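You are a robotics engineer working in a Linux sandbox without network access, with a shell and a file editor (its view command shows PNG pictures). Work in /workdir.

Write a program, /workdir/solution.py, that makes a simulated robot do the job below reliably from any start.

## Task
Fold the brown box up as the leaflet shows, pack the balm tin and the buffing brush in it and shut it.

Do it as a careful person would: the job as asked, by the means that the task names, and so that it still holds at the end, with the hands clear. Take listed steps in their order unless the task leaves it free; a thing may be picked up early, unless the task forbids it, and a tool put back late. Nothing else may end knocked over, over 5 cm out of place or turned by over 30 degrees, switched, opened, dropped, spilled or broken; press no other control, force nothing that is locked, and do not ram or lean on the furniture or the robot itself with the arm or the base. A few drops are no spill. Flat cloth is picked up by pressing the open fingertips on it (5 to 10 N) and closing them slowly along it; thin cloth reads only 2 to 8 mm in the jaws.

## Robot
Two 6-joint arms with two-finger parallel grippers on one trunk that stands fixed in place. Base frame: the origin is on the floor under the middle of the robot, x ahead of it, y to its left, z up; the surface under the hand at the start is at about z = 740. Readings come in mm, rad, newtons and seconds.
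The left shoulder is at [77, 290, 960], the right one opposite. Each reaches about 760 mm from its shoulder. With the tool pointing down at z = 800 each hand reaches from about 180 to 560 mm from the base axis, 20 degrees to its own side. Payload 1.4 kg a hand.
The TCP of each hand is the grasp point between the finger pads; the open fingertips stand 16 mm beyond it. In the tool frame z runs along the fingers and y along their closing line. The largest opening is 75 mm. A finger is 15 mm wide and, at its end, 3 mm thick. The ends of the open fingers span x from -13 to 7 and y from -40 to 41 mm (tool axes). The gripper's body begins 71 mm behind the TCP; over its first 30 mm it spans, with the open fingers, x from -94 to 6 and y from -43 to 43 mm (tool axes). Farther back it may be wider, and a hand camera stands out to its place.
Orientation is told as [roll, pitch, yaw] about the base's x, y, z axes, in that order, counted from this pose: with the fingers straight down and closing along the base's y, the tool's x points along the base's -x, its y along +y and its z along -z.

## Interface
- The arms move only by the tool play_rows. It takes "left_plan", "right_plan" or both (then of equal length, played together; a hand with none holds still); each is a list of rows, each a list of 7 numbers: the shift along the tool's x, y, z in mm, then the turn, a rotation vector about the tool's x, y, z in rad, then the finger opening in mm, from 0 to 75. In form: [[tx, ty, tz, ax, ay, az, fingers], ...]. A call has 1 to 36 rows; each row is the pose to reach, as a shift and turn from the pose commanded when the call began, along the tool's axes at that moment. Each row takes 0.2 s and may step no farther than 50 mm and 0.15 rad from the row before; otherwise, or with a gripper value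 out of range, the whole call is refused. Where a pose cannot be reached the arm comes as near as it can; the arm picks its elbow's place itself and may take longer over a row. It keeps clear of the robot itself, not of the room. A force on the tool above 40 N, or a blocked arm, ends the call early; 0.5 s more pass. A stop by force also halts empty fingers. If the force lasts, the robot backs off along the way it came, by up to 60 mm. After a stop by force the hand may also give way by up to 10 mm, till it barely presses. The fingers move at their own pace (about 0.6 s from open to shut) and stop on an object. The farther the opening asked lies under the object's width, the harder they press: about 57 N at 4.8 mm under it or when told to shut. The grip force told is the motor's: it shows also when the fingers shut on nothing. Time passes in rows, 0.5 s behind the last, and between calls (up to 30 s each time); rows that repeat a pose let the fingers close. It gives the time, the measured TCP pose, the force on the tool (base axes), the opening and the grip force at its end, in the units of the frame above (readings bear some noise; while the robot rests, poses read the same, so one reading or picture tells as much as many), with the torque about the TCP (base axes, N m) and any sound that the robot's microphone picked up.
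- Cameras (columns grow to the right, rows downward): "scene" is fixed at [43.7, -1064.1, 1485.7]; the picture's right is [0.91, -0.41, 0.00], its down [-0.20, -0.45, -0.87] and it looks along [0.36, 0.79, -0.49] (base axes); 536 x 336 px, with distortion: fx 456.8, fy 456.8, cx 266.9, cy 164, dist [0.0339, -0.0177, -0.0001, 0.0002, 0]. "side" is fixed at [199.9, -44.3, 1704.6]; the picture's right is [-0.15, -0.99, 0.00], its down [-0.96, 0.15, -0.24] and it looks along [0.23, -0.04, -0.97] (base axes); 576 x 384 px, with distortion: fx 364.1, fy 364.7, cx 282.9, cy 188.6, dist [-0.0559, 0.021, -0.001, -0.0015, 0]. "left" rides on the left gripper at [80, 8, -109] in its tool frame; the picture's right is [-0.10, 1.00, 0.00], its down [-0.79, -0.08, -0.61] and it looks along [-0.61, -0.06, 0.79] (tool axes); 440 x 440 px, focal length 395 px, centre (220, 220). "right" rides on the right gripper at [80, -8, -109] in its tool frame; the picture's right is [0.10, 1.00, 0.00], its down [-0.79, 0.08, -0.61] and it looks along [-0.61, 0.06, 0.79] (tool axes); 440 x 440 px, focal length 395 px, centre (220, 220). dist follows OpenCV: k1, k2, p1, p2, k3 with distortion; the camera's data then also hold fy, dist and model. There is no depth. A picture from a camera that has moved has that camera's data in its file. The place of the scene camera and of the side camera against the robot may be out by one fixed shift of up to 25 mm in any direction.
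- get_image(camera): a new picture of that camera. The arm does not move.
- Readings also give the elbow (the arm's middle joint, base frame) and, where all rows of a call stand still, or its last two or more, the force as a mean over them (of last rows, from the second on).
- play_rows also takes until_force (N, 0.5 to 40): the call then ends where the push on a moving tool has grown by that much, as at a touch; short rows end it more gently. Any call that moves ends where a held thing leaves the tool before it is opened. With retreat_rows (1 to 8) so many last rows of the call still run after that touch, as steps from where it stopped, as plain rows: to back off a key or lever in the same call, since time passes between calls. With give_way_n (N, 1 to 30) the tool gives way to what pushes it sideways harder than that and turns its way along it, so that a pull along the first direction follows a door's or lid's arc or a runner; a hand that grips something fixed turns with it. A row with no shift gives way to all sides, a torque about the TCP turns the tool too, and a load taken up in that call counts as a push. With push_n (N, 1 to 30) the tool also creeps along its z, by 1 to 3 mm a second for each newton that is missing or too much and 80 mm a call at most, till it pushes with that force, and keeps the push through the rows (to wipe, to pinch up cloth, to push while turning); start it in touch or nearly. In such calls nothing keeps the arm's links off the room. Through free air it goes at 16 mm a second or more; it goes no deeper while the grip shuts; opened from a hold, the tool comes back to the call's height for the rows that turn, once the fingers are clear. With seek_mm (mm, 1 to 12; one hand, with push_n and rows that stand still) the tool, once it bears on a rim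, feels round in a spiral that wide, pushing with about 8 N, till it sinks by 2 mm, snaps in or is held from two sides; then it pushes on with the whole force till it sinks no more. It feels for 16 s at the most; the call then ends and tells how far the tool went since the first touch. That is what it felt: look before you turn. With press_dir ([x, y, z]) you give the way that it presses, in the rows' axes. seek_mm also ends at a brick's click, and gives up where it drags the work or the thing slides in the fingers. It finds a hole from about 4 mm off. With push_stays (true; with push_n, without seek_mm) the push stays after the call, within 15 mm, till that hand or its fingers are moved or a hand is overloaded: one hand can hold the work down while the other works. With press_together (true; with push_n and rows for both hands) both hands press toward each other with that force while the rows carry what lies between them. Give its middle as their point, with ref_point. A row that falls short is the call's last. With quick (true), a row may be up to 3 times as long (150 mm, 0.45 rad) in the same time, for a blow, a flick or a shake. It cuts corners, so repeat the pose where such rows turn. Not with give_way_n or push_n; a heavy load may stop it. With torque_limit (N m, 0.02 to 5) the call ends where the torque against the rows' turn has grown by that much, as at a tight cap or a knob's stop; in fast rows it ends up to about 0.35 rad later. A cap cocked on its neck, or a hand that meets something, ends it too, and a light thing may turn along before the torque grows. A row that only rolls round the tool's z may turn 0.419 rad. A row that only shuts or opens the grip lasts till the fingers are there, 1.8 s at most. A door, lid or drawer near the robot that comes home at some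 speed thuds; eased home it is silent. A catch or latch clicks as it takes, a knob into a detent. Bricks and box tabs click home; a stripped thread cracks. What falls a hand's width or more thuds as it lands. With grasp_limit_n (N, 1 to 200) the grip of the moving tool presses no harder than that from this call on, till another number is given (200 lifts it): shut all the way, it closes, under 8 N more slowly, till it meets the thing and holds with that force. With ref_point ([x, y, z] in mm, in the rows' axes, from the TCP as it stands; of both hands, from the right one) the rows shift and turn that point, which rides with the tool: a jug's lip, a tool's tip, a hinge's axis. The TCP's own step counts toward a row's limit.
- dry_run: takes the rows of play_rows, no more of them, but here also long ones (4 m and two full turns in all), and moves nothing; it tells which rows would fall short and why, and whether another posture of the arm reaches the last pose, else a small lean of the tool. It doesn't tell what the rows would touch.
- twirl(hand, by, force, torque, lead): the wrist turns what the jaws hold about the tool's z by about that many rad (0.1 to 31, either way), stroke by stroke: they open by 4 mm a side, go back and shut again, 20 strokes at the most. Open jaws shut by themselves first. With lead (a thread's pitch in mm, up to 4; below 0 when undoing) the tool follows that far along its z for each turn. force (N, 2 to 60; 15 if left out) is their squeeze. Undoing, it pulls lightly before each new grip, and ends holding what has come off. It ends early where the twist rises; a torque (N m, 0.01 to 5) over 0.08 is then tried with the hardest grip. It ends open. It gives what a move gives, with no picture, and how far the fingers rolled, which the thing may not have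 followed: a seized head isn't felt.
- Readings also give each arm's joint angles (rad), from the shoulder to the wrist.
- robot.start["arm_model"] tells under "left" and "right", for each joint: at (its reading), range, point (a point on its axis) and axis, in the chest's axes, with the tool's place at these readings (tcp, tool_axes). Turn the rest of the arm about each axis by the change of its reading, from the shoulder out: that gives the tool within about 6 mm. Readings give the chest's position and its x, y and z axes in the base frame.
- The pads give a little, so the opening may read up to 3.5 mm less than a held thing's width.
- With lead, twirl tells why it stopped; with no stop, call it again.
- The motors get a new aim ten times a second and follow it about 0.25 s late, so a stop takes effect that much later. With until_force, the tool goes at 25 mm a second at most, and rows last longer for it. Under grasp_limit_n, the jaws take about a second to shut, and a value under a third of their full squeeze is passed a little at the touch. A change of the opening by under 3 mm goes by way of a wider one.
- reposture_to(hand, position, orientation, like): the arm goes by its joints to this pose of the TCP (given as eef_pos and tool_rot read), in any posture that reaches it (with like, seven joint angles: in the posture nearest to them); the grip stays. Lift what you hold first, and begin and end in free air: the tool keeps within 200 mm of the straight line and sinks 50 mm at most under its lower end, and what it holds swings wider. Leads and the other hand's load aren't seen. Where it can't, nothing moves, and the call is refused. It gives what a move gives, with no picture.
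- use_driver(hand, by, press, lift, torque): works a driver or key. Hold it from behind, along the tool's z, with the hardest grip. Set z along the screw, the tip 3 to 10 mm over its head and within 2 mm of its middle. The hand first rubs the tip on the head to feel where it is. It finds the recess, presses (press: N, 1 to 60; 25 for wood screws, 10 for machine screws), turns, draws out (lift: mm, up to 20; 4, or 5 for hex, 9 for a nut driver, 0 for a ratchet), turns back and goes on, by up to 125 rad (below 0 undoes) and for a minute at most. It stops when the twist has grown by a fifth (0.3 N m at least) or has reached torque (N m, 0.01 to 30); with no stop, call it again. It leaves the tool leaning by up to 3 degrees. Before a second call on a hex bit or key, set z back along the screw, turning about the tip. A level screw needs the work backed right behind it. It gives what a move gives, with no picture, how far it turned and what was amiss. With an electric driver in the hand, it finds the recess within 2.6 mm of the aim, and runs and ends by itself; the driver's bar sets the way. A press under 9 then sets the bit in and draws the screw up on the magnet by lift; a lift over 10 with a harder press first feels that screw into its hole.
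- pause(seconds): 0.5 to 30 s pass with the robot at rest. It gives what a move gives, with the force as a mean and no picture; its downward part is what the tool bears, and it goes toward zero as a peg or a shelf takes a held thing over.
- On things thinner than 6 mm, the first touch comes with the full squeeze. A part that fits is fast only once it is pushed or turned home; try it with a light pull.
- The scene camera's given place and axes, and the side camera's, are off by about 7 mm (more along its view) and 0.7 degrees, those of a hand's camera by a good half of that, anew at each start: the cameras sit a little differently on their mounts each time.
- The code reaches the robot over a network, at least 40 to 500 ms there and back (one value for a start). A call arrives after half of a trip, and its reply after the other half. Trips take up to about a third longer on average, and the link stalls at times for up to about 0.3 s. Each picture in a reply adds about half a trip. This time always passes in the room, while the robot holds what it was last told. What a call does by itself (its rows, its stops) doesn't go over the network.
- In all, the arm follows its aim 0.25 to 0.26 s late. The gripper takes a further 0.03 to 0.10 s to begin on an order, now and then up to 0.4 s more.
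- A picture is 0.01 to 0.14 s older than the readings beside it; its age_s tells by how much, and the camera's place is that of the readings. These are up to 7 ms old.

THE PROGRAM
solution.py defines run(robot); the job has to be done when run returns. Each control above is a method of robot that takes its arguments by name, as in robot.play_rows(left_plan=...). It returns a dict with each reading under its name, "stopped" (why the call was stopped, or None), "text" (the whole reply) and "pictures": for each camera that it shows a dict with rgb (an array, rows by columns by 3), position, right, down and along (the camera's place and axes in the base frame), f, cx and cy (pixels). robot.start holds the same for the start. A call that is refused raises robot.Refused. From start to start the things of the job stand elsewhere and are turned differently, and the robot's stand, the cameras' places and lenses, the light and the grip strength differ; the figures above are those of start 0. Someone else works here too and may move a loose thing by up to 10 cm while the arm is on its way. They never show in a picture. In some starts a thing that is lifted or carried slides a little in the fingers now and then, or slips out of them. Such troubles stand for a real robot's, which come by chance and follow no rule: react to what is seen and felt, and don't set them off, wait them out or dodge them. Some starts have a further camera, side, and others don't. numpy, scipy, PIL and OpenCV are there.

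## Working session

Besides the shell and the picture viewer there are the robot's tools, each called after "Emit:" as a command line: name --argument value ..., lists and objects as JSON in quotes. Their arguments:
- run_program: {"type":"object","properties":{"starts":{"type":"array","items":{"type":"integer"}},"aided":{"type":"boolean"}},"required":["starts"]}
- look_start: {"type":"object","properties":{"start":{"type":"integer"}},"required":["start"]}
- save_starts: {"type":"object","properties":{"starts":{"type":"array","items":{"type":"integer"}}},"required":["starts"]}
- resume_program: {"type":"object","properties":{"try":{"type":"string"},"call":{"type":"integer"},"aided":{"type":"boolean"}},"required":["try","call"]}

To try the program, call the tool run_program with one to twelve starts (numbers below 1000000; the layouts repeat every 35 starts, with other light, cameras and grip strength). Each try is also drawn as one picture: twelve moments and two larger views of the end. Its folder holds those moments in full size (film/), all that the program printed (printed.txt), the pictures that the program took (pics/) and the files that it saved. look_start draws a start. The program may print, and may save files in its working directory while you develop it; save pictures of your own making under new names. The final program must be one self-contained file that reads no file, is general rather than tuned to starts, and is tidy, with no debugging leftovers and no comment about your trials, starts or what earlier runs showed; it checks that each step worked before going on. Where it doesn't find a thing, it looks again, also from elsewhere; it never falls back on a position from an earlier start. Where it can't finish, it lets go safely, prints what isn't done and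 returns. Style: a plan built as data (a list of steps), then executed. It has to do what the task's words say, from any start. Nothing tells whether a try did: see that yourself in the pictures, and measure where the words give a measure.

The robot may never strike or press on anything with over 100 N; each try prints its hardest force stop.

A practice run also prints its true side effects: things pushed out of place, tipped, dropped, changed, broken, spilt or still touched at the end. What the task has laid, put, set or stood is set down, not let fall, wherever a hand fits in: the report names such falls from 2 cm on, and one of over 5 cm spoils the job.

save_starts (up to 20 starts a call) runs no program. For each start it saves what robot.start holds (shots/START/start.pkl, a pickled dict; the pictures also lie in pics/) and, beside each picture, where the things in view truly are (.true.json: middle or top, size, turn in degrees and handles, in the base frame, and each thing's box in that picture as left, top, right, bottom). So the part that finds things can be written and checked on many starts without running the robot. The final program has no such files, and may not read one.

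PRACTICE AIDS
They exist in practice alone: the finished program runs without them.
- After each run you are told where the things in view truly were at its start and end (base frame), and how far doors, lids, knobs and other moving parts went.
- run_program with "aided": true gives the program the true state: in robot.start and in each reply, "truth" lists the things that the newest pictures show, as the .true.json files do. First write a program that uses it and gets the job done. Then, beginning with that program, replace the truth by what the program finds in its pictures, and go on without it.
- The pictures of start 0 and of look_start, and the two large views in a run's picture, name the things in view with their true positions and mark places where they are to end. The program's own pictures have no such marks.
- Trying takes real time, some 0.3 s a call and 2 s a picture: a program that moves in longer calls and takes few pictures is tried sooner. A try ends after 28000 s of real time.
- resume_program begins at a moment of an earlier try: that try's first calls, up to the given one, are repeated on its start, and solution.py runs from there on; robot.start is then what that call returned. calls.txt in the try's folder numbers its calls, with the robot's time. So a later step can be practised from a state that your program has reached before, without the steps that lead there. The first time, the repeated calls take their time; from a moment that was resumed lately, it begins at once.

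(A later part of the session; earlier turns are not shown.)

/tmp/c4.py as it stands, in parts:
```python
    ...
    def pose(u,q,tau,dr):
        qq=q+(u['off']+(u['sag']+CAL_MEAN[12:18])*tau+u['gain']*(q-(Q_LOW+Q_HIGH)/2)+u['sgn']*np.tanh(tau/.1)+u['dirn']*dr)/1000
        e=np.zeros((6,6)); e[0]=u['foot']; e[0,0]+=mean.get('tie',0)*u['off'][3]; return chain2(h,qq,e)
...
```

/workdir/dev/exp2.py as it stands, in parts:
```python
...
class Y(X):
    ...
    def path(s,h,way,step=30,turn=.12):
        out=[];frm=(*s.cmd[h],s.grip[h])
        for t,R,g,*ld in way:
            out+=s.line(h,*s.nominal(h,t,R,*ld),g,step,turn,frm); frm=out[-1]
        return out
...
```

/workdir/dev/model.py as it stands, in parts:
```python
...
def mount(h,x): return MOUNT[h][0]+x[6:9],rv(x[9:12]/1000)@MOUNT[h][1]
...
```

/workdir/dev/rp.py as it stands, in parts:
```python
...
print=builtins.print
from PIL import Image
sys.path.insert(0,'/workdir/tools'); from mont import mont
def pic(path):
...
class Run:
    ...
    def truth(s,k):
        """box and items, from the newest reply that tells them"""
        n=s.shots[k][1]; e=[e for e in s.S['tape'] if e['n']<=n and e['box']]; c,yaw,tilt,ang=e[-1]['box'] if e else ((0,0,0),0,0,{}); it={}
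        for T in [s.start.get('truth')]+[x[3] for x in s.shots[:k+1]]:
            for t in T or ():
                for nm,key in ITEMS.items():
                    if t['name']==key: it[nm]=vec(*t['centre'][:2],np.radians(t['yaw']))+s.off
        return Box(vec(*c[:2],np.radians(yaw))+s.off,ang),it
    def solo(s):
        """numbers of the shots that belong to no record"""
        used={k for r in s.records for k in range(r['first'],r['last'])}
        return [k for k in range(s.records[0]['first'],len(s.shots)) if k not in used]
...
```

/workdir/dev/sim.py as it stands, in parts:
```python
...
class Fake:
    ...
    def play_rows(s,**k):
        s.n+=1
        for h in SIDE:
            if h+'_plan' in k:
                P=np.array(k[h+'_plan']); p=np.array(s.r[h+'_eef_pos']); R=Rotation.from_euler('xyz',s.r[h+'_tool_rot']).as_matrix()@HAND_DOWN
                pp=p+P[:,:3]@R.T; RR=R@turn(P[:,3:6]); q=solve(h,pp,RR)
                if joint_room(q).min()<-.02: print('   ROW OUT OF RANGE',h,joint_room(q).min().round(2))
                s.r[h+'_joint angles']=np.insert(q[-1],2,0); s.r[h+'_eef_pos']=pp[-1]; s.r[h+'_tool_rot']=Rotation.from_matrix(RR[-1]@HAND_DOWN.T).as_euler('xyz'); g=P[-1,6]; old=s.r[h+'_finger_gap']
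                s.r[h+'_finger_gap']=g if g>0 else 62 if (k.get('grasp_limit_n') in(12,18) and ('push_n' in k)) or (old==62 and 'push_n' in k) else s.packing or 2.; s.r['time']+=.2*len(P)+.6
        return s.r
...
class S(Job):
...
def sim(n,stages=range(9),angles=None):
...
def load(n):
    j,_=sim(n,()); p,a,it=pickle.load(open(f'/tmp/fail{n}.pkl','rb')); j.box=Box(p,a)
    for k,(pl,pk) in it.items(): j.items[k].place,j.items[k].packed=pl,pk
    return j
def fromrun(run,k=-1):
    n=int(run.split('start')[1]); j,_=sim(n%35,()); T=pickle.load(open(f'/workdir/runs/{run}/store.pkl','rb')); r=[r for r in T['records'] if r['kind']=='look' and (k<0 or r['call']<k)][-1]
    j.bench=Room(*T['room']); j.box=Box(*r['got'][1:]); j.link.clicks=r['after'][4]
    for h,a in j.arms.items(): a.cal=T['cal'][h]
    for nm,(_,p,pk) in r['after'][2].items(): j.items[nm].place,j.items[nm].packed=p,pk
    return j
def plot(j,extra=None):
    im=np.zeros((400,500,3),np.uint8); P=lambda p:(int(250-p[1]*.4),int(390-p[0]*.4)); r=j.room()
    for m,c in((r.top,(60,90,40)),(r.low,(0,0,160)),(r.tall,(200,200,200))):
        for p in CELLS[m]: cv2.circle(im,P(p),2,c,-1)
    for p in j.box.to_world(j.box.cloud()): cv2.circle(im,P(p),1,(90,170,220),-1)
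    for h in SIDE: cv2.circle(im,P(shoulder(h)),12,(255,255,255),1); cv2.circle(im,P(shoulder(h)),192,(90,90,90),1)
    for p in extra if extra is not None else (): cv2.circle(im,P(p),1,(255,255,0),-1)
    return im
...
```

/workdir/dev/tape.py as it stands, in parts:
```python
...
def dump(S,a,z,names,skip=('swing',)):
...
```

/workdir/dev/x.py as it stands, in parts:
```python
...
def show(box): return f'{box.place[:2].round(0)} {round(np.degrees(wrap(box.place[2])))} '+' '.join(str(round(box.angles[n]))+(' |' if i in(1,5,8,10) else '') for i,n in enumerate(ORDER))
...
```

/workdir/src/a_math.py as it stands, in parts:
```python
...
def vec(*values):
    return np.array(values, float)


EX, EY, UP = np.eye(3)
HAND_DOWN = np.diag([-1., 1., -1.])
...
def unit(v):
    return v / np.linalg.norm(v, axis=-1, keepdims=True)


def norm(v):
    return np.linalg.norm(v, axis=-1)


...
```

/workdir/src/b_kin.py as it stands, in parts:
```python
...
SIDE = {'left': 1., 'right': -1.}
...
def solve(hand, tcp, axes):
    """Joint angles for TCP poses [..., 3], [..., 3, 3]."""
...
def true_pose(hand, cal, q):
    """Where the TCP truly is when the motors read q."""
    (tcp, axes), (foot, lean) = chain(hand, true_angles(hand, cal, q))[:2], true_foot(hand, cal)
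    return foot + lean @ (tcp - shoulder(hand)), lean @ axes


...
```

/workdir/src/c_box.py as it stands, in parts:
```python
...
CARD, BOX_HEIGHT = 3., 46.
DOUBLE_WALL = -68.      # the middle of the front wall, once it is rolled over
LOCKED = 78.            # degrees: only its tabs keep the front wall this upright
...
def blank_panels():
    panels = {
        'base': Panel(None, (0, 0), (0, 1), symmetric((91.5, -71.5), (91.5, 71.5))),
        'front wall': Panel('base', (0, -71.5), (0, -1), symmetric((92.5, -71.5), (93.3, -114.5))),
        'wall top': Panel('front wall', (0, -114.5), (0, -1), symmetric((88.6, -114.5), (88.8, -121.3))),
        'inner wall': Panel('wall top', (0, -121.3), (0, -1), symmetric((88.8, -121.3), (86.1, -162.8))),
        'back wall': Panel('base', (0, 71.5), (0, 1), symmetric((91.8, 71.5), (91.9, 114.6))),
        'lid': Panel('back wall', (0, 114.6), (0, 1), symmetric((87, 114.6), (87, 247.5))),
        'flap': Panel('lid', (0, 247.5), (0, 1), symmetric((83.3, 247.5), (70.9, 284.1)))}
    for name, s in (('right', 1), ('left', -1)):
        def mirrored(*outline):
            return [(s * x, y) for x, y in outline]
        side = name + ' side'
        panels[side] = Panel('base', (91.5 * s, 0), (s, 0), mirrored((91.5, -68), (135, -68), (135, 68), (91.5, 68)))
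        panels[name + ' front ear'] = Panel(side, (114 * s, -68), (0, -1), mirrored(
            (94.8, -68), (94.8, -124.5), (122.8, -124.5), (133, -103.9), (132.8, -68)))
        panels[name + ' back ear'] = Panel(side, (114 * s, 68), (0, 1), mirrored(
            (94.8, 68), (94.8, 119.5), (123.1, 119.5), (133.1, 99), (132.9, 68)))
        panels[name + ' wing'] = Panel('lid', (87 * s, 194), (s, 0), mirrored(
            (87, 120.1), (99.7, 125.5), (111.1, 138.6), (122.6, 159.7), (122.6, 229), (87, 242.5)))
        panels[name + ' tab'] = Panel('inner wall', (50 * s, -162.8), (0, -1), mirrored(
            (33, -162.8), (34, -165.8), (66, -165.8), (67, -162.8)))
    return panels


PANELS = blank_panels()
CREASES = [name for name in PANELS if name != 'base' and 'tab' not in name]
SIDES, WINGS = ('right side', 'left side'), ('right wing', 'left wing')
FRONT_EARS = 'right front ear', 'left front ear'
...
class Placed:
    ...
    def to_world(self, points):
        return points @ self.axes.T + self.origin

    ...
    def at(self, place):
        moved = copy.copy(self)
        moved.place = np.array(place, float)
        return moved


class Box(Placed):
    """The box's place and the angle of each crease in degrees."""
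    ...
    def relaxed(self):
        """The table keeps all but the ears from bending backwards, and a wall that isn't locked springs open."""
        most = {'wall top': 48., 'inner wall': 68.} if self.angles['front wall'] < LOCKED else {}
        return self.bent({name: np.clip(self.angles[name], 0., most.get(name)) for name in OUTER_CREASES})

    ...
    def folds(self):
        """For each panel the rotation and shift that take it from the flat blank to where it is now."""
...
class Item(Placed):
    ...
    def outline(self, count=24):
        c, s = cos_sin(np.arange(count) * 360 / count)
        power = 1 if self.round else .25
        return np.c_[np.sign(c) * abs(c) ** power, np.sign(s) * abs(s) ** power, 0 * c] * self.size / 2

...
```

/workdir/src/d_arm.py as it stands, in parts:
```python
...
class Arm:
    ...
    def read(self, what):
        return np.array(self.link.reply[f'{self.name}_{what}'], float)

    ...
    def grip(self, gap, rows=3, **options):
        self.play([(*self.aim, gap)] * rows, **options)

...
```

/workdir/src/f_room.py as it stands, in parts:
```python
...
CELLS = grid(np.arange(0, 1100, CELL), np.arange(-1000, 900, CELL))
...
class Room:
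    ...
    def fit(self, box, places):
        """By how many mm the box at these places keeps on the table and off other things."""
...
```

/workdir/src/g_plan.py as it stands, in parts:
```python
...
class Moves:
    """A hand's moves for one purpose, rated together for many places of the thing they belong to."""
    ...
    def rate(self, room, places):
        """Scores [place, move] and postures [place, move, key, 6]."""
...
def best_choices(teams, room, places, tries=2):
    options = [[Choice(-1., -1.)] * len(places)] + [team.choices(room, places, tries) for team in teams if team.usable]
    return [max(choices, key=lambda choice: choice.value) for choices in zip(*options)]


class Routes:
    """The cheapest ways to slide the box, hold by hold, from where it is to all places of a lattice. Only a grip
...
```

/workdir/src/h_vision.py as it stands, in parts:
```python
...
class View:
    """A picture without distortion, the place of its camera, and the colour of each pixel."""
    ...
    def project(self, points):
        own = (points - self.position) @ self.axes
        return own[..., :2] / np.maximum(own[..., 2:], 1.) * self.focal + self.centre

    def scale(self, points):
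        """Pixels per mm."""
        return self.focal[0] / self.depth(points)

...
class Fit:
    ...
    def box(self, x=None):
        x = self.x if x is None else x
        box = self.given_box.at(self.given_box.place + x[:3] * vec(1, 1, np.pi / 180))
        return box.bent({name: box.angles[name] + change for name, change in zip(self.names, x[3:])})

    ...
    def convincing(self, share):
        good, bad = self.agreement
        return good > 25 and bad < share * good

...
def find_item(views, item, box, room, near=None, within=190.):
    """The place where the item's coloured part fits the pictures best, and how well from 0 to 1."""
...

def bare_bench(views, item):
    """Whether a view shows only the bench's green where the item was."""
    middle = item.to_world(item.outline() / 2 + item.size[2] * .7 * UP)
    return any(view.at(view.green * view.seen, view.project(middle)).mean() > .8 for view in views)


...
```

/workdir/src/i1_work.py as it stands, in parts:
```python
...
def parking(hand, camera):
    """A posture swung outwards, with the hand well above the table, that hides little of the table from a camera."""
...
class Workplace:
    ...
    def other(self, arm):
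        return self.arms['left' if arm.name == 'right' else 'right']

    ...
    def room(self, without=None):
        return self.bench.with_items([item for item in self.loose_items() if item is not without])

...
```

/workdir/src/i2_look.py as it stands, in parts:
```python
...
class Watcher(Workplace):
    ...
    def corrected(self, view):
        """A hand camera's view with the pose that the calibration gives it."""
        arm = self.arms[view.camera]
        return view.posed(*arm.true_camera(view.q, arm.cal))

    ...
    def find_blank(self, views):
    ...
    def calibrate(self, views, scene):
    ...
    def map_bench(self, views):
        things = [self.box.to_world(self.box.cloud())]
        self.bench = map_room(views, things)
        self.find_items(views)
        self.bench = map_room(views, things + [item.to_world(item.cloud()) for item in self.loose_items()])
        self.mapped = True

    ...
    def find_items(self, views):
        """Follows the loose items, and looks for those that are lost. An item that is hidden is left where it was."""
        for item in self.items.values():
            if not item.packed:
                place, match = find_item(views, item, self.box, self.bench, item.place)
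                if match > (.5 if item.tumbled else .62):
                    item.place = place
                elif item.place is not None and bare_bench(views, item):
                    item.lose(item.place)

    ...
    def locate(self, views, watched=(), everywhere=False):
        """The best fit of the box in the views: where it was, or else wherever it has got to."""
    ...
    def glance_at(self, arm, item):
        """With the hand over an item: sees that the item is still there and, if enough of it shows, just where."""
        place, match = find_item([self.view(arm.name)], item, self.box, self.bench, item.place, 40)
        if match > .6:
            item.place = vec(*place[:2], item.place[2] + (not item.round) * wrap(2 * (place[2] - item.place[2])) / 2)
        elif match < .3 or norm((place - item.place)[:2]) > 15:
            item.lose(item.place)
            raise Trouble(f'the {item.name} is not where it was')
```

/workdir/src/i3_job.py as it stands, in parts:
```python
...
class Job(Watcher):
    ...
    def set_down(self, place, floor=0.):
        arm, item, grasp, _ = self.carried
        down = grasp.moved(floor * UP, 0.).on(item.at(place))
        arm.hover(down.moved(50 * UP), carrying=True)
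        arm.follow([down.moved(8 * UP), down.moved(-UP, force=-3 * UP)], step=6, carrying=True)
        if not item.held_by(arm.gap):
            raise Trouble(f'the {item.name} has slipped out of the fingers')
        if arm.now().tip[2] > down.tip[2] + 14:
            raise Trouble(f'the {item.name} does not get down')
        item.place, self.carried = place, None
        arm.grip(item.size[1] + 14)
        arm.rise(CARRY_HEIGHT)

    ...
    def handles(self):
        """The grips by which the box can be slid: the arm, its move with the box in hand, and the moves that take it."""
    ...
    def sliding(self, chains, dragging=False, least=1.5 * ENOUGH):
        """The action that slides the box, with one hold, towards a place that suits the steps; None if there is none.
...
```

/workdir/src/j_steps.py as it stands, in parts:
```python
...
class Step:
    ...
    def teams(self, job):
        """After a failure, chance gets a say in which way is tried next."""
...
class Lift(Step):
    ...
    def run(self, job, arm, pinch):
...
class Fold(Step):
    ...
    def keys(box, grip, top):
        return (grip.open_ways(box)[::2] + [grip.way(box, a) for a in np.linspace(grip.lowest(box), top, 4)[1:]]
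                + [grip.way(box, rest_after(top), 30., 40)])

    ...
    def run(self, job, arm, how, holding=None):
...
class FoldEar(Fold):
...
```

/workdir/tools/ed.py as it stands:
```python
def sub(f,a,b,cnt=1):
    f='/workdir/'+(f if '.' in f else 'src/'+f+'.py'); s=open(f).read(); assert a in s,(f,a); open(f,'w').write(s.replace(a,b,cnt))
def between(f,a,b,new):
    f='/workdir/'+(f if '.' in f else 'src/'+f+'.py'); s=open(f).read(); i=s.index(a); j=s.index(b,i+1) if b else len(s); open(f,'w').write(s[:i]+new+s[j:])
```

View /tmp/o.png

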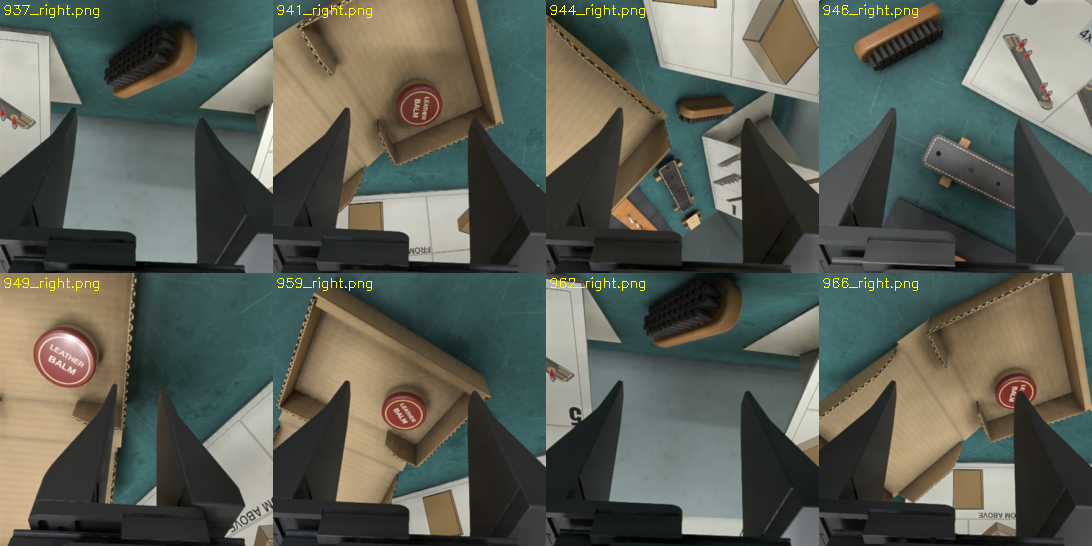

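View /tmp/f.png

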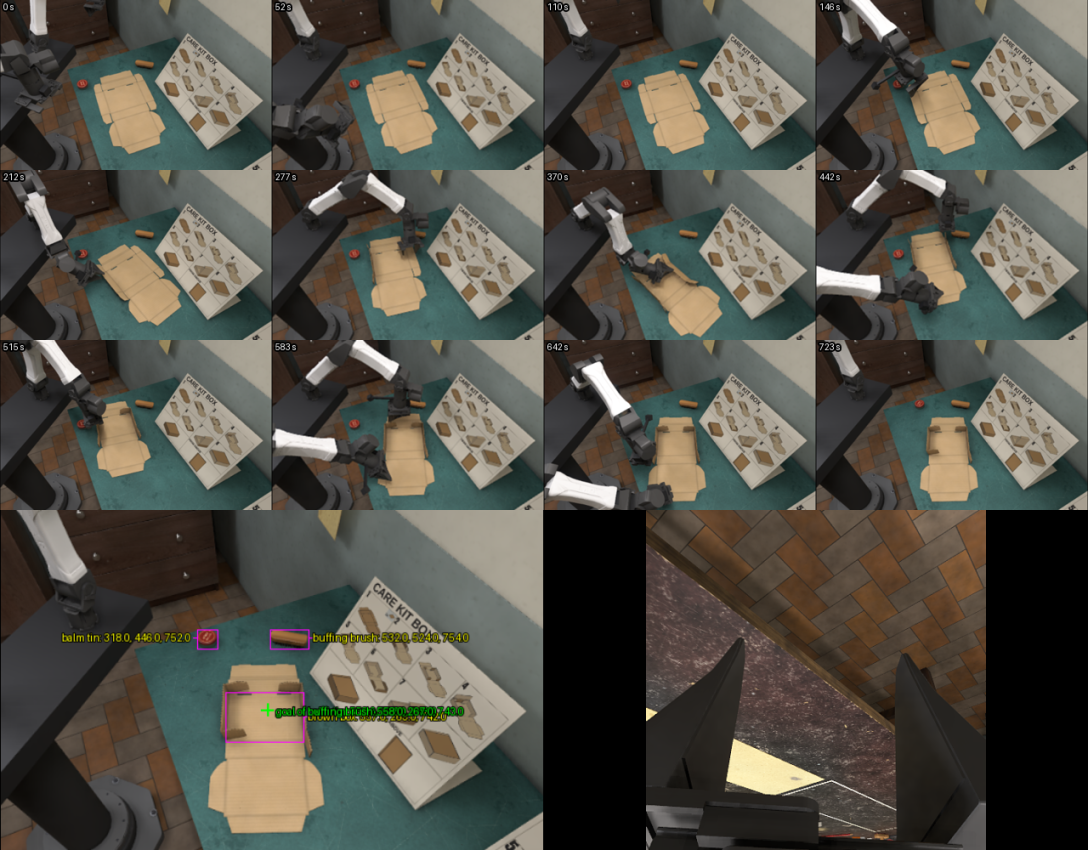

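```bash
cd /workdir && export OMP_NUM_THREADS=1 OPENBLAS_NUM_THREADS=1 && cat > /tmp/a5.py <<'E'
import sys; sys.argv=['x']
exec(open('/workdir/dev/sim.py').read().split("if __name__")[0])
import builtins; P=builtins.print
def state(j):
    j.box=Box((557,269,np.radians(-158)),{'right side':78,'left side':86,'right back ear':95,'right front ear':86,'left front ear':86,'left back ear':-11})
    j.items['tin'].place=vec(318,446,0); j.items['brush'].place=vec(532,524,np.radians(-172))
ims=[]
for src in ('sim','061','096'):
    if src=='sim': j,_=sim(26,())
    else:
        g=[x for x in glob.glob('/workdir/runs/*_start61/store.pkl')]
        if src=='096' or not g: continue
        j=fromrun(sorted(g)[-1].split('/')[-2])
    state(j); st=FoldEar('left back ear',160,84); room=j.room(); H=list(j.handles())
    routes=Routes(room,j.box,H); ok=np.isfinite(routes.costs)
    P(src,'handles',len(H),'reach',ok.sum(),'of',len(ok),'fit start',routes.fit[routes.start].round())
    ch=best_choices(st.teams(j),room,routes.places); sc=np.array([c.score for c in ch])
    P(' good',(sc>.3).sum(),'reachable good',((sc>.3)&ok).sum(),[(routes.places[k][:2].round().tolist(),round(np.degrees(routes.places[k][2])),sc[k].round(2),routes.fit[k].round()) for k in np.argsort(-sc*ok)[:6]])
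    P(' starts',[round(float(Moves(a,t).rate(room,j.box.place[None])[0].max()),2) for a,m,t in H])
    P(j.sliding([[st]]) is not None, j.sliding([[st]],True) is not None)
    ims.append(plot(j,routes.places[(sc>.3)]))
cv2.imwrite('/tmp/p.png',np.hstack(ims))
E
python3 /tmp/a5.py; ls -d runs/*_start61 runs/*_start26 runs/*_start96 2>/dev/null
```

```text
sim handles 40 reach 1782 of 1798 fit start 9.0
 good 162 reachable good 162 [([482.0, 144.0], -8, np.float64(1.0), np.float64(10.0)), ([532.0, 94.0], -8, np.float64(1.0), np.float64(14.0)), ([457.0, 194.0], -8, np.float64(1.0), np.float64(3.0)), ([507.0, 169.0], 2, np.float64(1.0), np.float64(4.0)), ([457.0, 169.0], 2, np.float64(1.0), np.float64(5.0)), ([432.0, 169.0], -8, np.float64(1.0), np.float64(2.0))]
 starts [1.0, -0.09, 1.0, -1.18, 1.0, 0.64, -37.54, -2.37, 1.0, 1.0, -37.54, -37.54, -37.54, -37.54, -37.54, -37.54, -37.54, -37.54, -37.54, -37.54, -37.54, -37.54, -37.54, -37.54, -37.54, -37.54, -37.54, -37.54, -37.54, -37.54, -37.54, -37.54, -37.54, -37.54, -37.54, -37.54, -37.54, -37.54, -37.54, -37.54]
True True
061 handles 40 reach 1920 of 1960 fit start 22.0
 good 178 reachable good 174 [([557.0, 69.0], -28, np.float64(1.0), np.float64(11.0)), ([557.0, 69.0], -18, np.float64(1.0), np.float64(12.0)), ([557.0, 44.0], -18, np.float64(1.0), np.float64(25.0)), ([532.0, 94.0], -8, np.float64(1.0), np.float64(24.0)), ([532.0, 69.0], -18, np.float64(1.0), np.float64(25.0)), ([532.0, 94.0], -28, np.float64(1.0), np.float64(5.0))]
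 starts [1.0, -0.17, 1.0, -1.24, 1.0, 0.52, -37.54, -2.43, 1.0, 0.9, -37.54, -37.54, -37.54, -37.54, -37.54, -37.54, -37.54, -37.54, -37.54, -37.54, -37.54, -37.54, -37.54, -37.54, -37.54, -37.54, -37.54, -37.54, -37.54, -37.54, -37.54, -37.54, -37.54, -37.54, -37.54, -37.54, -37.54, -37.54, -37.54, -37.54]
True True
runs/072_start26
runs/073_start26
runs/086_start61
```

View /tmp/p.png

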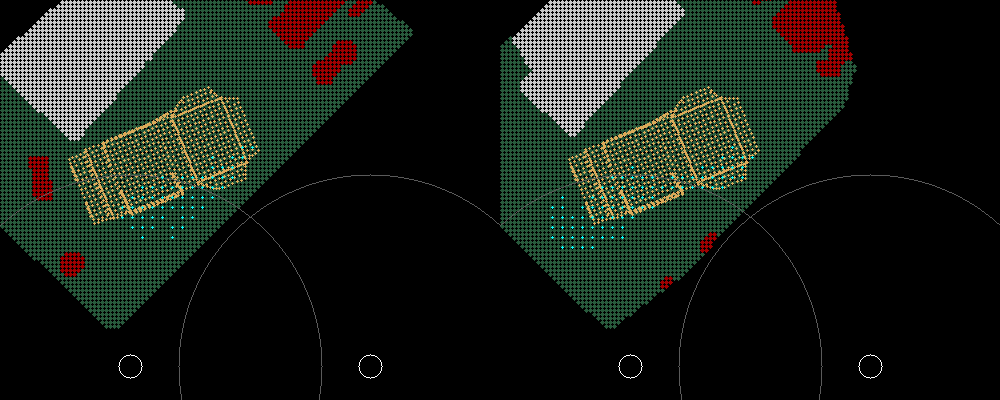

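Emit:
save_starts --starts '[166,170]'

```text
shots/166: start.pkl, pics/000_scene.true.json, pics/000_right.true.json, pics/000_left.true.json, pics/000_side.true.json
shots/170: start.pkl, pics/000_scene.true.json, pics/000_right.true.json, pics/000_left.true.json, pics/000_side.true.json
```

```bash
cd /workdir && ls runs/094_start166/pics/*.png | sed 's/.*\///' | sort -n | tr '\n' ' ' | sed 's/.png//g' | cut -c1-1400; echo; grep -n "def q\b\|def q(" -A3 src/d_arm.py; grep -n "def posture_behind" -A5 src/d_arm.py;  grep -n "def nearest_posture" -A8 src/d_arm.py; grep -n "def park" -A12 src/i1_work.py; grep -n "def cloud\|def set_box\|def room" -A9 src/i1_work.py
```

```text
000_left 000_right 000_scene 000_side 004_left 007_left 009_left 012_left 014_left 017_left 019_left 021_left 024_left 026_left 031_right 033_right 035_right 038_right 040_right 043_right 045_right 047_right 050_right 052_right 056_scene 059_left 061_left 065_right 068_right 070_scene 073_left 074_scene 089_left 090_scene 092_left 093_scene 107_left 108_scene 110_left 111_scene 122_left 123_scene 125_left 126_scene 139_left 140_scene 142_left 143_scene 153_left 154_scene 156_left 157_scene 171_left 172_scene 174_left 175_scene 187_left 188_scene 190_left 191_scene 200_left 201_scene 203_left 204_scene 216_left 217_scene 220_left 221_scene 230_left 231_scene 240_left 241_scene 257_left 258_scene 260_left 261_scene 270_left 271_scene 278_left 279_scene 294_left 295_scene 297_left 298_scene 307_left 308_scene 318_left 319_scene 334_left 335_scene 337_left 351_left 352_scene 

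70:    def q(self):
71-        return self.nearest_posture(*self.reading())
72-
73-    def nearest_posture(self, tcp, axes):
82:    def posture_behind(self, position, axes):
83-        """The joint readings that go with a camera pose as the robot tells it."""
84-        axes = axes @ self.mount[1].T
85-        return self.nearest_posture(position - axes @ self.mount[0], axes)
86-
87-    def true_mount(self, cal):
73:    def nearest_posture(self, tcp, axes):
74-        """A pose is told more finely than the joints' angles, but only these tell the posture for sure."""
75-        q, told = solve(self.name, tcp, axes), self.read('joint angles')[[0, 1, 3, 4, 5, 6]]
76-        return q if abs(q - told).max() < .1 else told
77-
78-    def now(self):
79-        tcp, axes = true_pose(self.name, self.cal, self.q)
80-        return Way(tcp + axes @ TIP, axes, self.aim_gap)
81-
7:def parking(hand, camera):
8-    """A posture swung outwards, with the hand well above the table, that hides little of the table from a camera."""
9-    cells = grid(np.arange(220, 700, 30.), np.arange(-500, 501, 30.), [TABLE]).reshape(-1, 3)
10-
11-    def hidden(q):
12-        centres, radii, _ = arm_balls(hand, q)
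13-        return (to_segment(centres, cells, camera) < radii + 10).any(1).mean()
14-
15-    return min((vec(swing, -.05, 1.68, 1.3, np.pi / 2, 0) for swing in (-1.5, -1.75, -2.)),
16-               key=lambda q: hidden(q) - .06 * q[0])
17-
18-
19-class Workplace:
--
135:    def park(self, arm, keep=None):
136-        if arm.name not in self.parked:
137-            busy = set(self.busy)
138-            self.busy |= {keep.name} if keep else set()
139-            try:
140-                self.go(arm, self.parking[arm.name])
141-            finally:
142-                self.busy = busy
143-            self.parked.add(arm.name)
144-
145-    def free_hands(self, height=0.):
146-        """Lets go of everything and lifts both hands clear; one that only holds the card down goes last."""
147-        if self.guesses:
40:    def room(self, without=None):
41-        return self.bench.with_items([item for item in self.loose_items() if item is not without])
42-
43:    def cloud(self, box=None, without=()):
44-        """Points on the card and on what is packed, in the box's axes."""
45-        return np.vstack([(box or self.box).cloud(without)] + [
46-            self.box.to_own(item.to_world(item.cloud())) + CARD * UP for item in self.items.values() if item.packed])
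47-
48-    def all_shapes(self):
49-        return np.vstack([self.cloud()] + [self.box.bent(angles).cloud() for angles in self.guesses])
50-
51:    def set_box(self, box):
52-        """The box has moved, and what is packed with it."""
53-        for item in self.items.values():
54-            if item.packed:
55-                spot = box.to_world(self.box.to_own(item.origin))
56-                item.place = vec(*spot[:2], item.place[2] + box.place[2] - self.box.place[2])
57-        self.box = box
58-
59-    def clearances(self, arm, gap, other_q, load=None):
60-        """A function that tells, for postures of an arm, how far it is from things, from the robot's body and from
```

```bash
cd /workdir && export OMP_NUM_THREADS=1 OPENBLAS_NUM_THREADS=1 && cat > dev/plain.py <<'E'
"""replays the survey of a plain (harness-less) try from its pictures"""
import sys; sys.argv=['x']
exec(open('/workdir/dev/sim.py').read().split("if __name__")[0])
import builtins,json,os; P=builtins.print
from PIL import Image
def pic(path):
    d=json.load(open(path[:-4]+'.json')); d['rgb']=np.array(Image.open(path).convert('RGB')); return d
class Plain:
    def __init__(s,run):
        n=int(run.split('start')[1]); s.f=Fake(n); s.f.packing=False; s.j=S(s.f); s.j.t0=0
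        s.files={int(os.path.basename(f).split('_')[0]):f for f in glob.glob(f'/workdir/runs/{run}/pics/*.png') if '/000_' not in f}; s.keys=sorted(s.files)
    def put(s,h,q):
        tcp,axes=true_pose(h,0*s.j.arms[h].cal,q) if False else forward_pose(h,q); r=s.j.link.reply
        r[h+'_joint angles']=np.insert(q,2,0); r[h+'_eef_pos']=tcp; r[h+'_tool_rot']=Rotation.from_matrix(axes@HAND_DOWN.T).as_euler('xyz')
    def view(s,k,park=False):
        f=s.files[k]; cam=f.split('_')[-1][:-4]; p=pic(f); j=s.j
        if cam!='scene':
            a=j.arms[cam]; v=View(cam,p); axes=v.axes@a.mount[1].T; s.put(cam,solve(cam,v.position-axes@a.mount[0],axes)); o=j.other(a).name; s.put(o,j.parking[o])
        elif park:
            for h in SIDE: s.put(h,j.parking[h])
        return j.view(cam,p)
    def survey(s):
        j=s.j; first=[k for k in s.keys if 'scene' in s.files[k]][0]; i=s.keys.index(first)
        views=[s.view(k) for k in s.keys[:i]]; scene=s.view(first,True); j.box=j.find_blank([scene]); j.calibrate(views,scene)
        views=[j.corrected(v) for v in views]+[s.view(k,True) for k in s.keys[i+1:i+6]]; j.map_bench(views); return i+6
E
grep -n "^def " src/b_kin.py | cut -c1-110; cat > /tmp/a6.py <<'E'
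exec(open('/workdir/dev/plain.py').read())
def forward_pose(h,q): return pose(h,q)
E
sed -n '/^def true_pose/,/^$/p' src/b_kin.py
```

```text
16:def shoulder(hand):
20:def chain(hand, q):
38:def elbow_angles(out, up):
47:def solve(hand, tcp, axes):
62:def solve_tip(hand, tip, axes):
66:def joint_room(q):
71:def raised(q, up, out):
77:def pressing_aim(hand, q):
85:def gravity_torque(hand, q):
96:def tool_balls(hand, gap):
108:def arm_balls(hand, q, gap=75.):
121:def body_room(centres, radii, points):
130:def mutual_room(a, a_radii, b, b_radii):
143:def true_angles(hand, cal, q):
148:def true_foot(hand, cal):
153:def true_pose(hand, cal, q):
159:def rough_readings(hand, cal, tip, axes):
def true_pose(hand, cal, q):
    """Where the TCP truly is when the motors read q."""
    (tcp, axes), (foot, lean) = chain(hand, true_angles(hand, cal, q))[:2], true_foot(hand, cal)
    return foot + lean @ (tcp - shoulder(hand)), lean @ axes
```

```bash
cd /workdir && export OMP_NUM_THREADS=1 OPENBLAS_NUM_THREADS=1 && sed -i 's/true_pose(h,0\*s.j.arms\[h\].cal,q) if False else forward_pose(h,q)/chain(h,q)[:2]/' dev/plain.py && cat > /tmp/a6.py <<'E'
exec(open('/workdir/dev/plain.py').read())
R=Plain('094_start166'); j=R.j; R.survey(); P(show(j.box),{k:i.place for k,i in j.items.items()})
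j.box=Box((557,269,np.radians(-158)),{'right side':78,'left side':86,'right back ear':95,'right front ear':86,'left front ear':86,'left back ear':-11})
j.items['tin'].place=vec(318,446,0)
vs=[R.view(351),R.view(352)]
fit=j.locate(vs,('right back ear',)); P(show(fit.box()),fit.convincing(.15)); j.box=fit.box().relaxed()
pickle.dump((j.bench.top,j.bench.low,j.bench.tall,j.box.place,j.box.angles,{h:a.cal for h,a in j.arms.items()},j.items['brush'].place),open('/tmp/s166.pkl','wb'))
st=FoldEar('left back ear',160,84); room=j.room(); H=list(j.handles())
routes=Routes(room,j.box,H); ok=np.isfinite(routes.costs)
P('handles',len(H),'reach',ok.sum(),'of',len(ok),'fit start',routes.fit[routes.start].round())
ch=best_choices(st.teams(j),room,routes.places); sc=np.array([c.score for c in ch])
P(' good',(sc>.3).sum(),'reachable good',((sc>.3)&ok).sum())
a=plot(j,routes.places[ok]); b=cv2.imread(R.files[351])[:400]; v=vs[0]; f=j.box.folds()
for n,p in PANELS.items(): cv2.polylines(b,[np.int32(v.project(j.box.to_world(p.outline@f[n][0].T+f[n][1])))],True,(0,255,255))
cv2.imwrite('/tmp/p.png',np.hstack([a,b]))
E
time python3 /tmp/a6.py
```

```text
[508. 292.] -140 0 0 | 0 0 0 0 | 0 0 0 | 0 0 | 0 0 0 {'brush': array([535.  , 527.5 ,   0.16]), 'tin': array([280. , 277.5,   0. ])}
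[558. 273.] -158 77 86 | 86 86 95 -11 | 1 0 0 | 0 0 | 0 0 0 True
handles 36 reach 261 of 495 fit start 19.0
 good 0 reachable good 0
real	0m24.278s
user	0m21.267s
sys	0m2.107s
```

View /tmp/p.png

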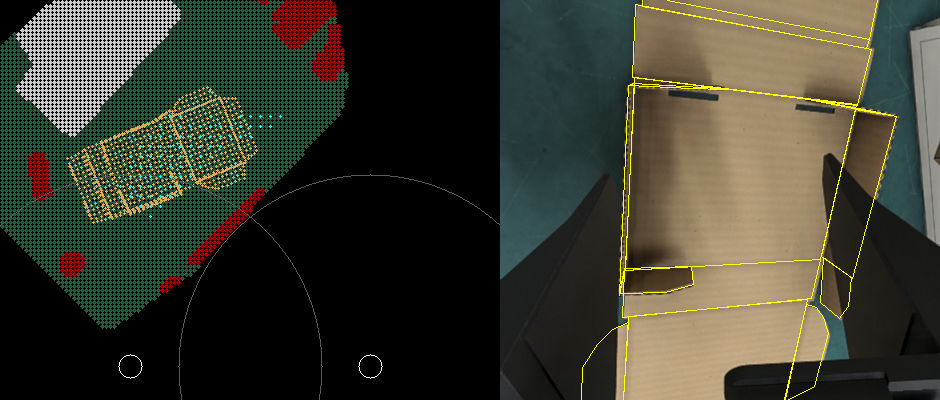

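```bash
cd /workdir && sed -n '/^def from_above/,/^def item_pixels/p' src/h_vision.py
```

```text
def from_above(views, images, cells, height):
    """For each view, an image of it as seen from above on a level plane."""
    points = np.dstack([cells, np.full(cells.shape[:2], TABLE + height)])
    return np.array([view.at(image, view.project(points)) for view, image in zip(views, images)])


def largest_part(mask):
    labels, count = ndimage.label(mask)
    return labels == np.argmax(np.bincount(labels[mask], minlength=2)[1:]) + 1 if count else mask


def map_room(views, things):
    """The bench is what is green; what no view sees as green stands on it. The things are left out."""
    green = (from_above(views, [view.green * view.seen for view in views], CELLS, 0) > .7).any(0)
    loose = cKDTree(np.vstack(things)[:, :2]).query(CELLS, distance_upper_bound=40)[0] < 30
    bench = largest_part(ndimage.binary_opening(green | loose)) & ndimage.binary_opening(green, np.ones((2, 2)))
    if bench.sum() < 100:
        raise Trouble('the bench is not in view')
    top = inside(cv2.convexHull(np.float32(CELLS[bench]))[:, 0], CELLS, 1.)
    low = ndimage.binary_opening(top & ~green & ~loose, np.ones((2, 2)))
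    pale = (from_above(views, [view.pale * view.seen for view in views], CELLS, 0) > .5).any(0)
    tall = ndimage.binary_opening(ndimage.binary_closing(pale & low, iterations=3), np.ones((7, 7)))
    return Room(top, low, ndimage.binary_dilation(tall, iterations=4, mask=low | tall))


def item_pixels(view, item, box, scale):
```

```bash
cd /workdir && export OMP_NUM_THREADS=1 OPENBLAS_NUM_THREADS=1 && cat > /tmp/a7.py <<'E'
import sys; sys.argv=['x']
exec(open('/workdir/dev/sim.py').read().split("if __name__")[0])
import builtins; P=builtins.print
maps={'166':pickle.load(open('/tmp/s166.pkl','rb'))[:3]}
for f in sorted(glob.glob('/workdir/runs/08[4-9]*/store.pkl')+glob.glob('/workdir/runs/09*/store.pkl')):
    r=pickle.load(open(f,'rb'))['room']
    if r: maps[f.split('/')[-2]]=r
ims=[];n=0
for name,(top,low,tall) in maps.items():
    core=low&(ndimage.distance_transform_edt(top)>3.5); keep=ndimage.binary_dilation(core,iterations=4,mask=low); gone=low&~keep
    n+=1
    if gone.sum()>7:
        im=np.zeros(top.shape+(3,),np.uint8); im[top]=(60,90,40); im[low]=(0,0,160); im[tall]=(200,200,200); im[gone]=(255,255,0)
        im=cv2.resize(im[::-1,::-1].copy(),None,fx=1.15,fy=1.15,interpolation=cv2.INTER_NEAREST); cv2.putText(im,name[-3:],(2,120),0,.4,(255,255,255)); ims.append(im)
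P(n,len(ims)); ims=ims[:30]; ims+=[ims[0]*0]*(-len(ims)%6)
cv2.imwrite('/tmp/p.png',np.vstack([np.hstack(ims[k:k+6]) for k in range(0,len(ims),6)]))
E
time python3 /tmp/a7.py
```

```text
65 21
real	0m3.027s
user	0m2.521s
sys	0m0.107s
```

View /tmp/p.png

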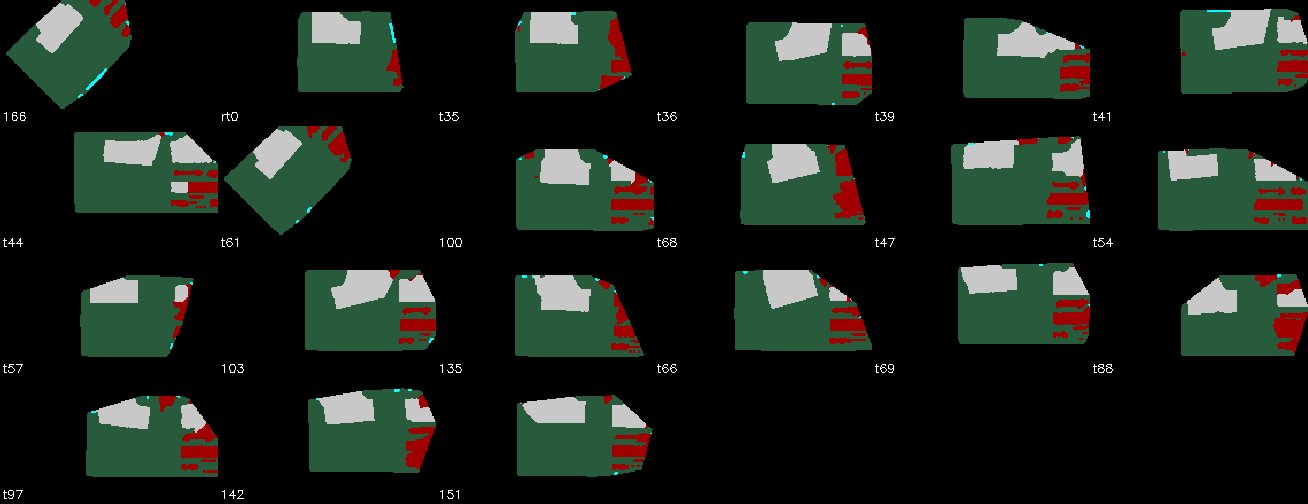

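```bash
cd /workdir && export OMP_NUM_THREADS=1 OPENBLAS_NUM_THREADS=1 && cat > /tmp/e6.py <<'E'
import sys; sys.path.insert(0,'/workdir/tools')
from ed import *
sub('h_vision','''    low = ndimage.binary_opening(top & ~green & ~loose, np.ones((2, 2)))
''','''    low = ndimage.binary_opening(top & ~green & ~loose, np.ones((2, 2)))
    rim = (ndimage.distance_transform_edt(top) < 3.6) & (norm(CELLS) < 560)
    edge = low & ~ndimage.binary_dilation(low & ~rim, iterations=4, mask=low)
    top, low = top & ~edge, low & ~edge
''')
sub('h_vision','''"""The bench is what is green; what no view sees as green stands on it. The things are left out."""''','''"""The bench is what is green; what no view sees as green stands on it, but for strips along its near edge.
    The things are left out."""''')
E
python3 /tmp/e6.py; python3 /tmp/a6.py | tail -2; cat > /tmp/a8.py <<'E'
exec(open('/workdir/dev/plain.py').read())
R=Plain('094_start170'); j=R.j; R.survey(); P(show(j.box),{k:i.place for k,i in j.items.items()})
j.box=Box((370,-277,np.radians(-154)),{'right side':88,'left side':88,'right back ear':88,'right front ear':88,'left front ear':88,'left back ear':90,'front wall':89,'wall top':85,'inner wall':95,'back wall':31,'left wing':90,'right wing':90,'flap':66})
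it=j.items['brush']; t=vec(626,-543,np.radians(149)); ims=[]
for k in R.keys:
    if k<120 or 'scene' in R.files[k]: continue
    v=R.view(k); px=v.project(vec(626,-543,760)[None])[0]
    if not (px.min()>0 and px.max()<440 and v.scale(vec(626,-543,760))>1.1): continue
    o=[]
    for tu in (False,True):
        it.tumbled=tu; p,m=find_item([v],it,j.box,j.bench,t,40); o.append(f'{(p*vec(1,1,57.3)).round()} {m:.2f}')
    P(k,*o)
    if len(ims)<4: ims.append(cv2.resize(cv2.imread(R.files[k]),None,fx=.6,fy=.6)); cv2.putText(ims[-1],str(k),(2,14),0,.5,(0,255,255))
cv2.imwrite('/tmp/p.png',np.hstack(ims))
E
python3 /tmp/a8.py
```

```text
handles 36 reach 2050 of 2104 fit start 19.0
 good 175 reachable good 175
[ 374. -249.] 10 0 0 | 0 0 0 0 | 0 0 0 | 0 0 | 0 0 0 {'brush': array([565.  ,  50.  ,   2.51]), 'tin': array([375. , 147.5,   0. ])}
827 [ 608. -520.    3.] 0.42 [ 664. -550.  174.] 0.61
836 [ 626. -540.  150.] 0.57 [ 628. -540.  150.] 0.77
839 [ 608. -523.    0.] 0.44 [ 664. -550.  168.] 0.63
846 [ 624. -538.  150.] 0.65 [ 631. -540.  150.] 0.70
848 [ 624. -538.  153.] 0.57 [ 631. -540.  153.] 0.78
851 [ 606. -523.    3.] 0.43 [ 634. -533.  165.] 0.55
860 [ 626. -540.  150.] 0.63 [ 631. -543.  150.] 0.80
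863 [ 608. -523.    3.] 0.43 [ 664. -553.  174.] 0.58
872 [ 628. -543.  150.] 0.68 [ 628. -543.  150.] 0.86
888 [ 644. -540.  150.] 0.43 [ 634. -540.  153.] 0.78
897 [ 624. -540.  150.] 0.65 [ 634. -546.  150.] 0.85
900 [ 648. -543.  150.] 0.42 [ 641. -546.  159.] 0.74
909 [ 621. -538.  153.] 0.42 [ 628. -540.  153.] 0.46
925 [ 658. -538.  150.] 0.39 [ 656. -548.  168.] 0.60
937 [ 648. -540.  150.] 0.43 [ 636. -538.  153.] 0.67
946 [ 626. -538.  147.] 0.64 [ 628. -538.  147.] 0.83
962 [ 658. -538.  150.] 0.39 [ 664. -553.    3.] 0.55
971 [ 638. -533.  147.] 0.40 [ 636. -533.  153.] 0.53
```

View /tmp/p.png

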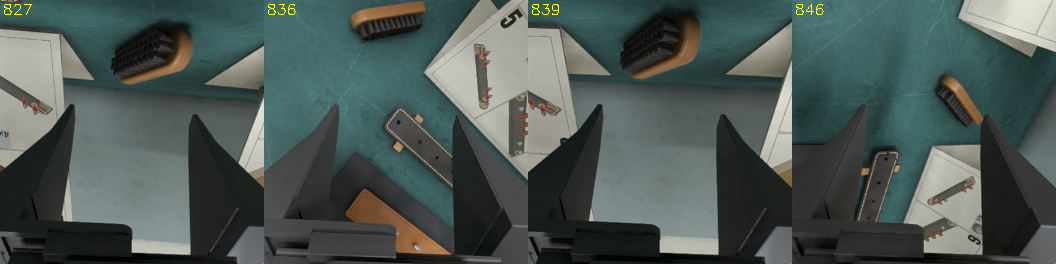

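```bash
cd /workdir && export OMP_NUM_THREADS=1 OPENBLAS_NUM_THREADS=1 && cat > /tmp/e7.py <<'E'
import sys; sys.path.insert(0,'/workdir/tools')
from ed import *
sub('h_vision','''def bare_bench(views, item):
    """Whether a view shows only the bench's green where the item was."""
    middle = item.to_world(item.outline() / 2 + item.size[2] * .7 * UP)
    return any(view.at(view.green * view.seen, view.project(middle)).mean() > .8 for view in views)
''','''def bare_bench(view, item, core):
    """How much of the bench's green shows where this share of the item's length and width should be."""
    points = item.to_world(item.outline() * core + item.size[2] * .7 * UP)
    return view.at(view.green * view.seen, view.project(points)).mean()
''')
sub('i2_look','elif item.place is not None and bare_bench(views, item):','elif item.place is not None and any(bare_bench(view, item, .5) > .8 for view in views):')
sub('i2_look','''        place, match = find_item([self.view(arm.name)], item, self.box, self.bench, item.place, 40)
        if match > .6:
''','''        view = self.view(arm.name)
        place, match = find_item([view], item, self.box, self.bench, item.place, 40)
        grazing = unit(view.position - item.origin)[2] < .6
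        if match > .6 and not (grazing and item.tumbled):
''')
sub('i2_look','elif match < .3 or norm((place - item.place)[:2]) > 15:','elif match < .3 or norm((place - item.place)[:2]) > 15 and bare_bench(view, item, .8) > .15:')
sub('i3_job','arm.grip(item.size[1] + 14)','arm.grip(item.size[1] + 14 if floor else 75)')
E
python3 /tmp/e7.py; cat > /tmp/a8.py <<'E'
exec(open('/workdir/dev/plain.py').read())
R=Plain('094_start170'); j=R.j; R.survey()
it=j.items['brush']; t=vec(626,-543,np.radians(149))
for k in (827,839,851,863,888,900,925,937,962):
    v=R.view(k); f=lambda d:round(float(bare_bench(v,it.at(t+vec(*d,0)),.8)),2)
    P(k,'sine',unit(v.position-it.at(t).origin)[2].round(2),[f(d) for d in ((0,0),(-2,5),(0,3),(5,3))],'moved',[f(d) for d in ((25,0),(-25,0),(0,25),(0,-25))])
E
python3 /tmp/a8.py; grep -n "def set_down" -A13 src/i3_job.py; grep -n "    def grip" -A10 src/d_arm.py; grep -c "missed the tin" runs/09[1-4]*/printed.txt runs/09[12]*/log.txt | grep -v ":0"
```

```text
827 sine 0.38 [0.0, 0.0, 0.0, 0.0] moved [0.0, 0.2, 0.25, 0.54]
839 sine 0.38 [0.02, 0.0, 0.0, 0.0] moved [0.0, 0.21, 0.25, 0.58]
851 sine 0.37 [0.0, 0.0, 0.0, 0.0] moved [0.0, 0.2, 0.25, 0.54]
863 sine 0.38 [0.0, 0.0, 0.0, 0.0] moved [0.0, 0.21, 0.25, 0.54]
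888 sine 0.51 [0.0, 0.0, 0.0, 0.0] moved [0.11, 0.35, 0.25, 0.6]
900 sine 0.5 [0.0, 0.0, 0.0, 0.0] moved [0.0, 0.34, 0.29, 0.54]
925 sine 0.41 [0.0, 0.0, 0.0, 0.0] moved [0.06, 0.17, 0.25, 0.57]
937 sine 0.52 [0.0, 0.0, 0.0, 0.0] moved [0.12, 0.46, 0.25, 0.62]
962 sine 0.42 [0.0, 0.0, 0.0, 0.0] moved [0.08, 0.21, 0.25, 0.62]
82:    def set_down(self, place, floor=0.):
83-        arm, item, grasp, _ = self.carried
84-        down = grasp.moved(floor * UP, 0.).on(item.at(place))
85-        arm.hover(down.moved(50 * UP), carrying=True)
86-        arm.follow([down.moved(8 * UP), down.moved(-UP, force=-3 * UP)], step=6, carrying=True)
87-        if not item.held_by(arm.gap):
88-            raise Trouble(f'the {item.name} has slipped out of the fingers')
89-        if arm.now().tip[2] > down.tip[2] + 14:
90-            raise Trouble(f'the {item.name} does not get down')
91-        item.place, self.carried = place, None
92-        arm.grip(item.size[1] + 14 if floor else 75)
93-        arm.rise(CARRY_HEIGHT)
94-
95-    def recover(self):
155:    def grip(self, gap, rows=3, **options):
156-        self.play([(*self.aim, gap)] * rows, **options)
157-
158-    def settle(self):
159-        """In free air: counts further moves from where the hand has got to."""
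160-        self.aim = self.reading()
161-
162-    def downward(self, force, plumb=False):
163-        """The options of a call that keeps pressing straight down. Unless plumb, it aims askew for the arm's give."""
164-        aim = -UP if plumb else pressing_aim(self.name, self.q)
165-        return dict(push_n=-force * aim[2], press_dir=(self.aim[1].T @ aim).tolist())
runs/093_start152/printed.txt:1
runs/094_start170/printed.txt:1
runs/094_start171/printed.txt:1
runs/091_start103/log.txt:1
runs/091_start109/log.txt:1
```

```bash
cd /workdir && export OMP_NUM_THREADS=1 OPENBLAS_NUM_THREADS=1 && python3 - <<'E'
import sys; sys.path.insert(0,'/workdir/dev')
from rp import *
ims=[]
for run,c in (('091_start103',542),('091_start109',631)):
    R=Run(run); j=R.j
    print([l.strip()[:150] for l in open(R.dir+'/log.txt') if 'tin' in l][-6:])
    for k in R.solo():
        if c<R.shots[k][1]<c+26 and R.shots[k][0]!='scene':
            v=R.view(k); t=R.truth(k)[1]['tin']; R.state([r for r in R.records if r['kind']=='look' and r['call']<=c][-1],'got')
            p,m=find_item([v],j.items['tin'],j.box,j.bench,t,40); print(k,R.shots[k][:2],p.round(),t.round(),round(float(m),2))
    e=[e for e in R.S['tape'] if c<e['n']<c+16]
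    print(e[0].keys())
E
python3 dev/tape.py 091_start103 545 553 | cut -c1-170; python3 dev/tape.py 091_start109 634 642 | cut -c1-170
```

```text
['pack tin R 1.0/1.0', 'While about to pack the tin: the fingers missed the tin.', 'pack tin R 1.0/0.8']
138 ('right', 544) [325.  52.   0.] [323.  49.  -1.] 0.92
141 ('right', 554) [412.  66.   0.] [410.  66.  -1.] 0.98
142 ('right', 562) [ 337. -241.    0.] [ 325. -204.    1.] 0.08
dict_keys(['n', 'k', 'a', 'r', 'who', 'box', 'items', 'log', 'aim'])
['pack tin L 1.0/0.9', 'While about to pack the tin: the fingers missed the tin.', 'pack tin R 1.0/1.0']
156 ('left', 634) [459.  46.   0.] [452.  46.  -1.] 0.98
159 ('right', 645) [391.  14.   0.] [391.   9.  -1.] 0.97
160 ('right', 653) [ 374. -113.    0.] [ 352. -100.    2.] 0.48
dict_keys(['n', 'k', 'a', 'r', 'who', 'box', 'items', 'log', 'aim'])
545 R pick_u 1,-254,53 F3,5,0 g75 lag2,0,-1 a   
546 R hover -1,-256,40 F0,0,1 g75 lag0,-1,-1 a   
547 R pick_u -1,-253,10 F1,-1,3 g75 lag0,1,1 a   
548 R grip -3,-254,9 F4,5,1 g0 lag-2,0,0 a   
While about to pack the tin: the fingers missed the tin.
549 R rise -2,-255,73 F-2,-4,-2 g0 lag1,-1,-6 a   
635 L pick_u -202,-89,52 F2,-3,2 g75 lag2,-1,-3 a   
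636 L hover -203,-87,39 F-1,0,2 g75 lag0,1,-2 a   
637 L pick_u -204,-87,9 F0,0,1 g75 lag-1,1,-1 a   
638 L grip -204,-88,8 F0,1,2 g0 lag-1,0,-2 a   
While about to pack the tin: the fingers missed the tin.
639 L rise -204,-86,72 F0,1,-3 g0 lag0,3,-6 a   
```

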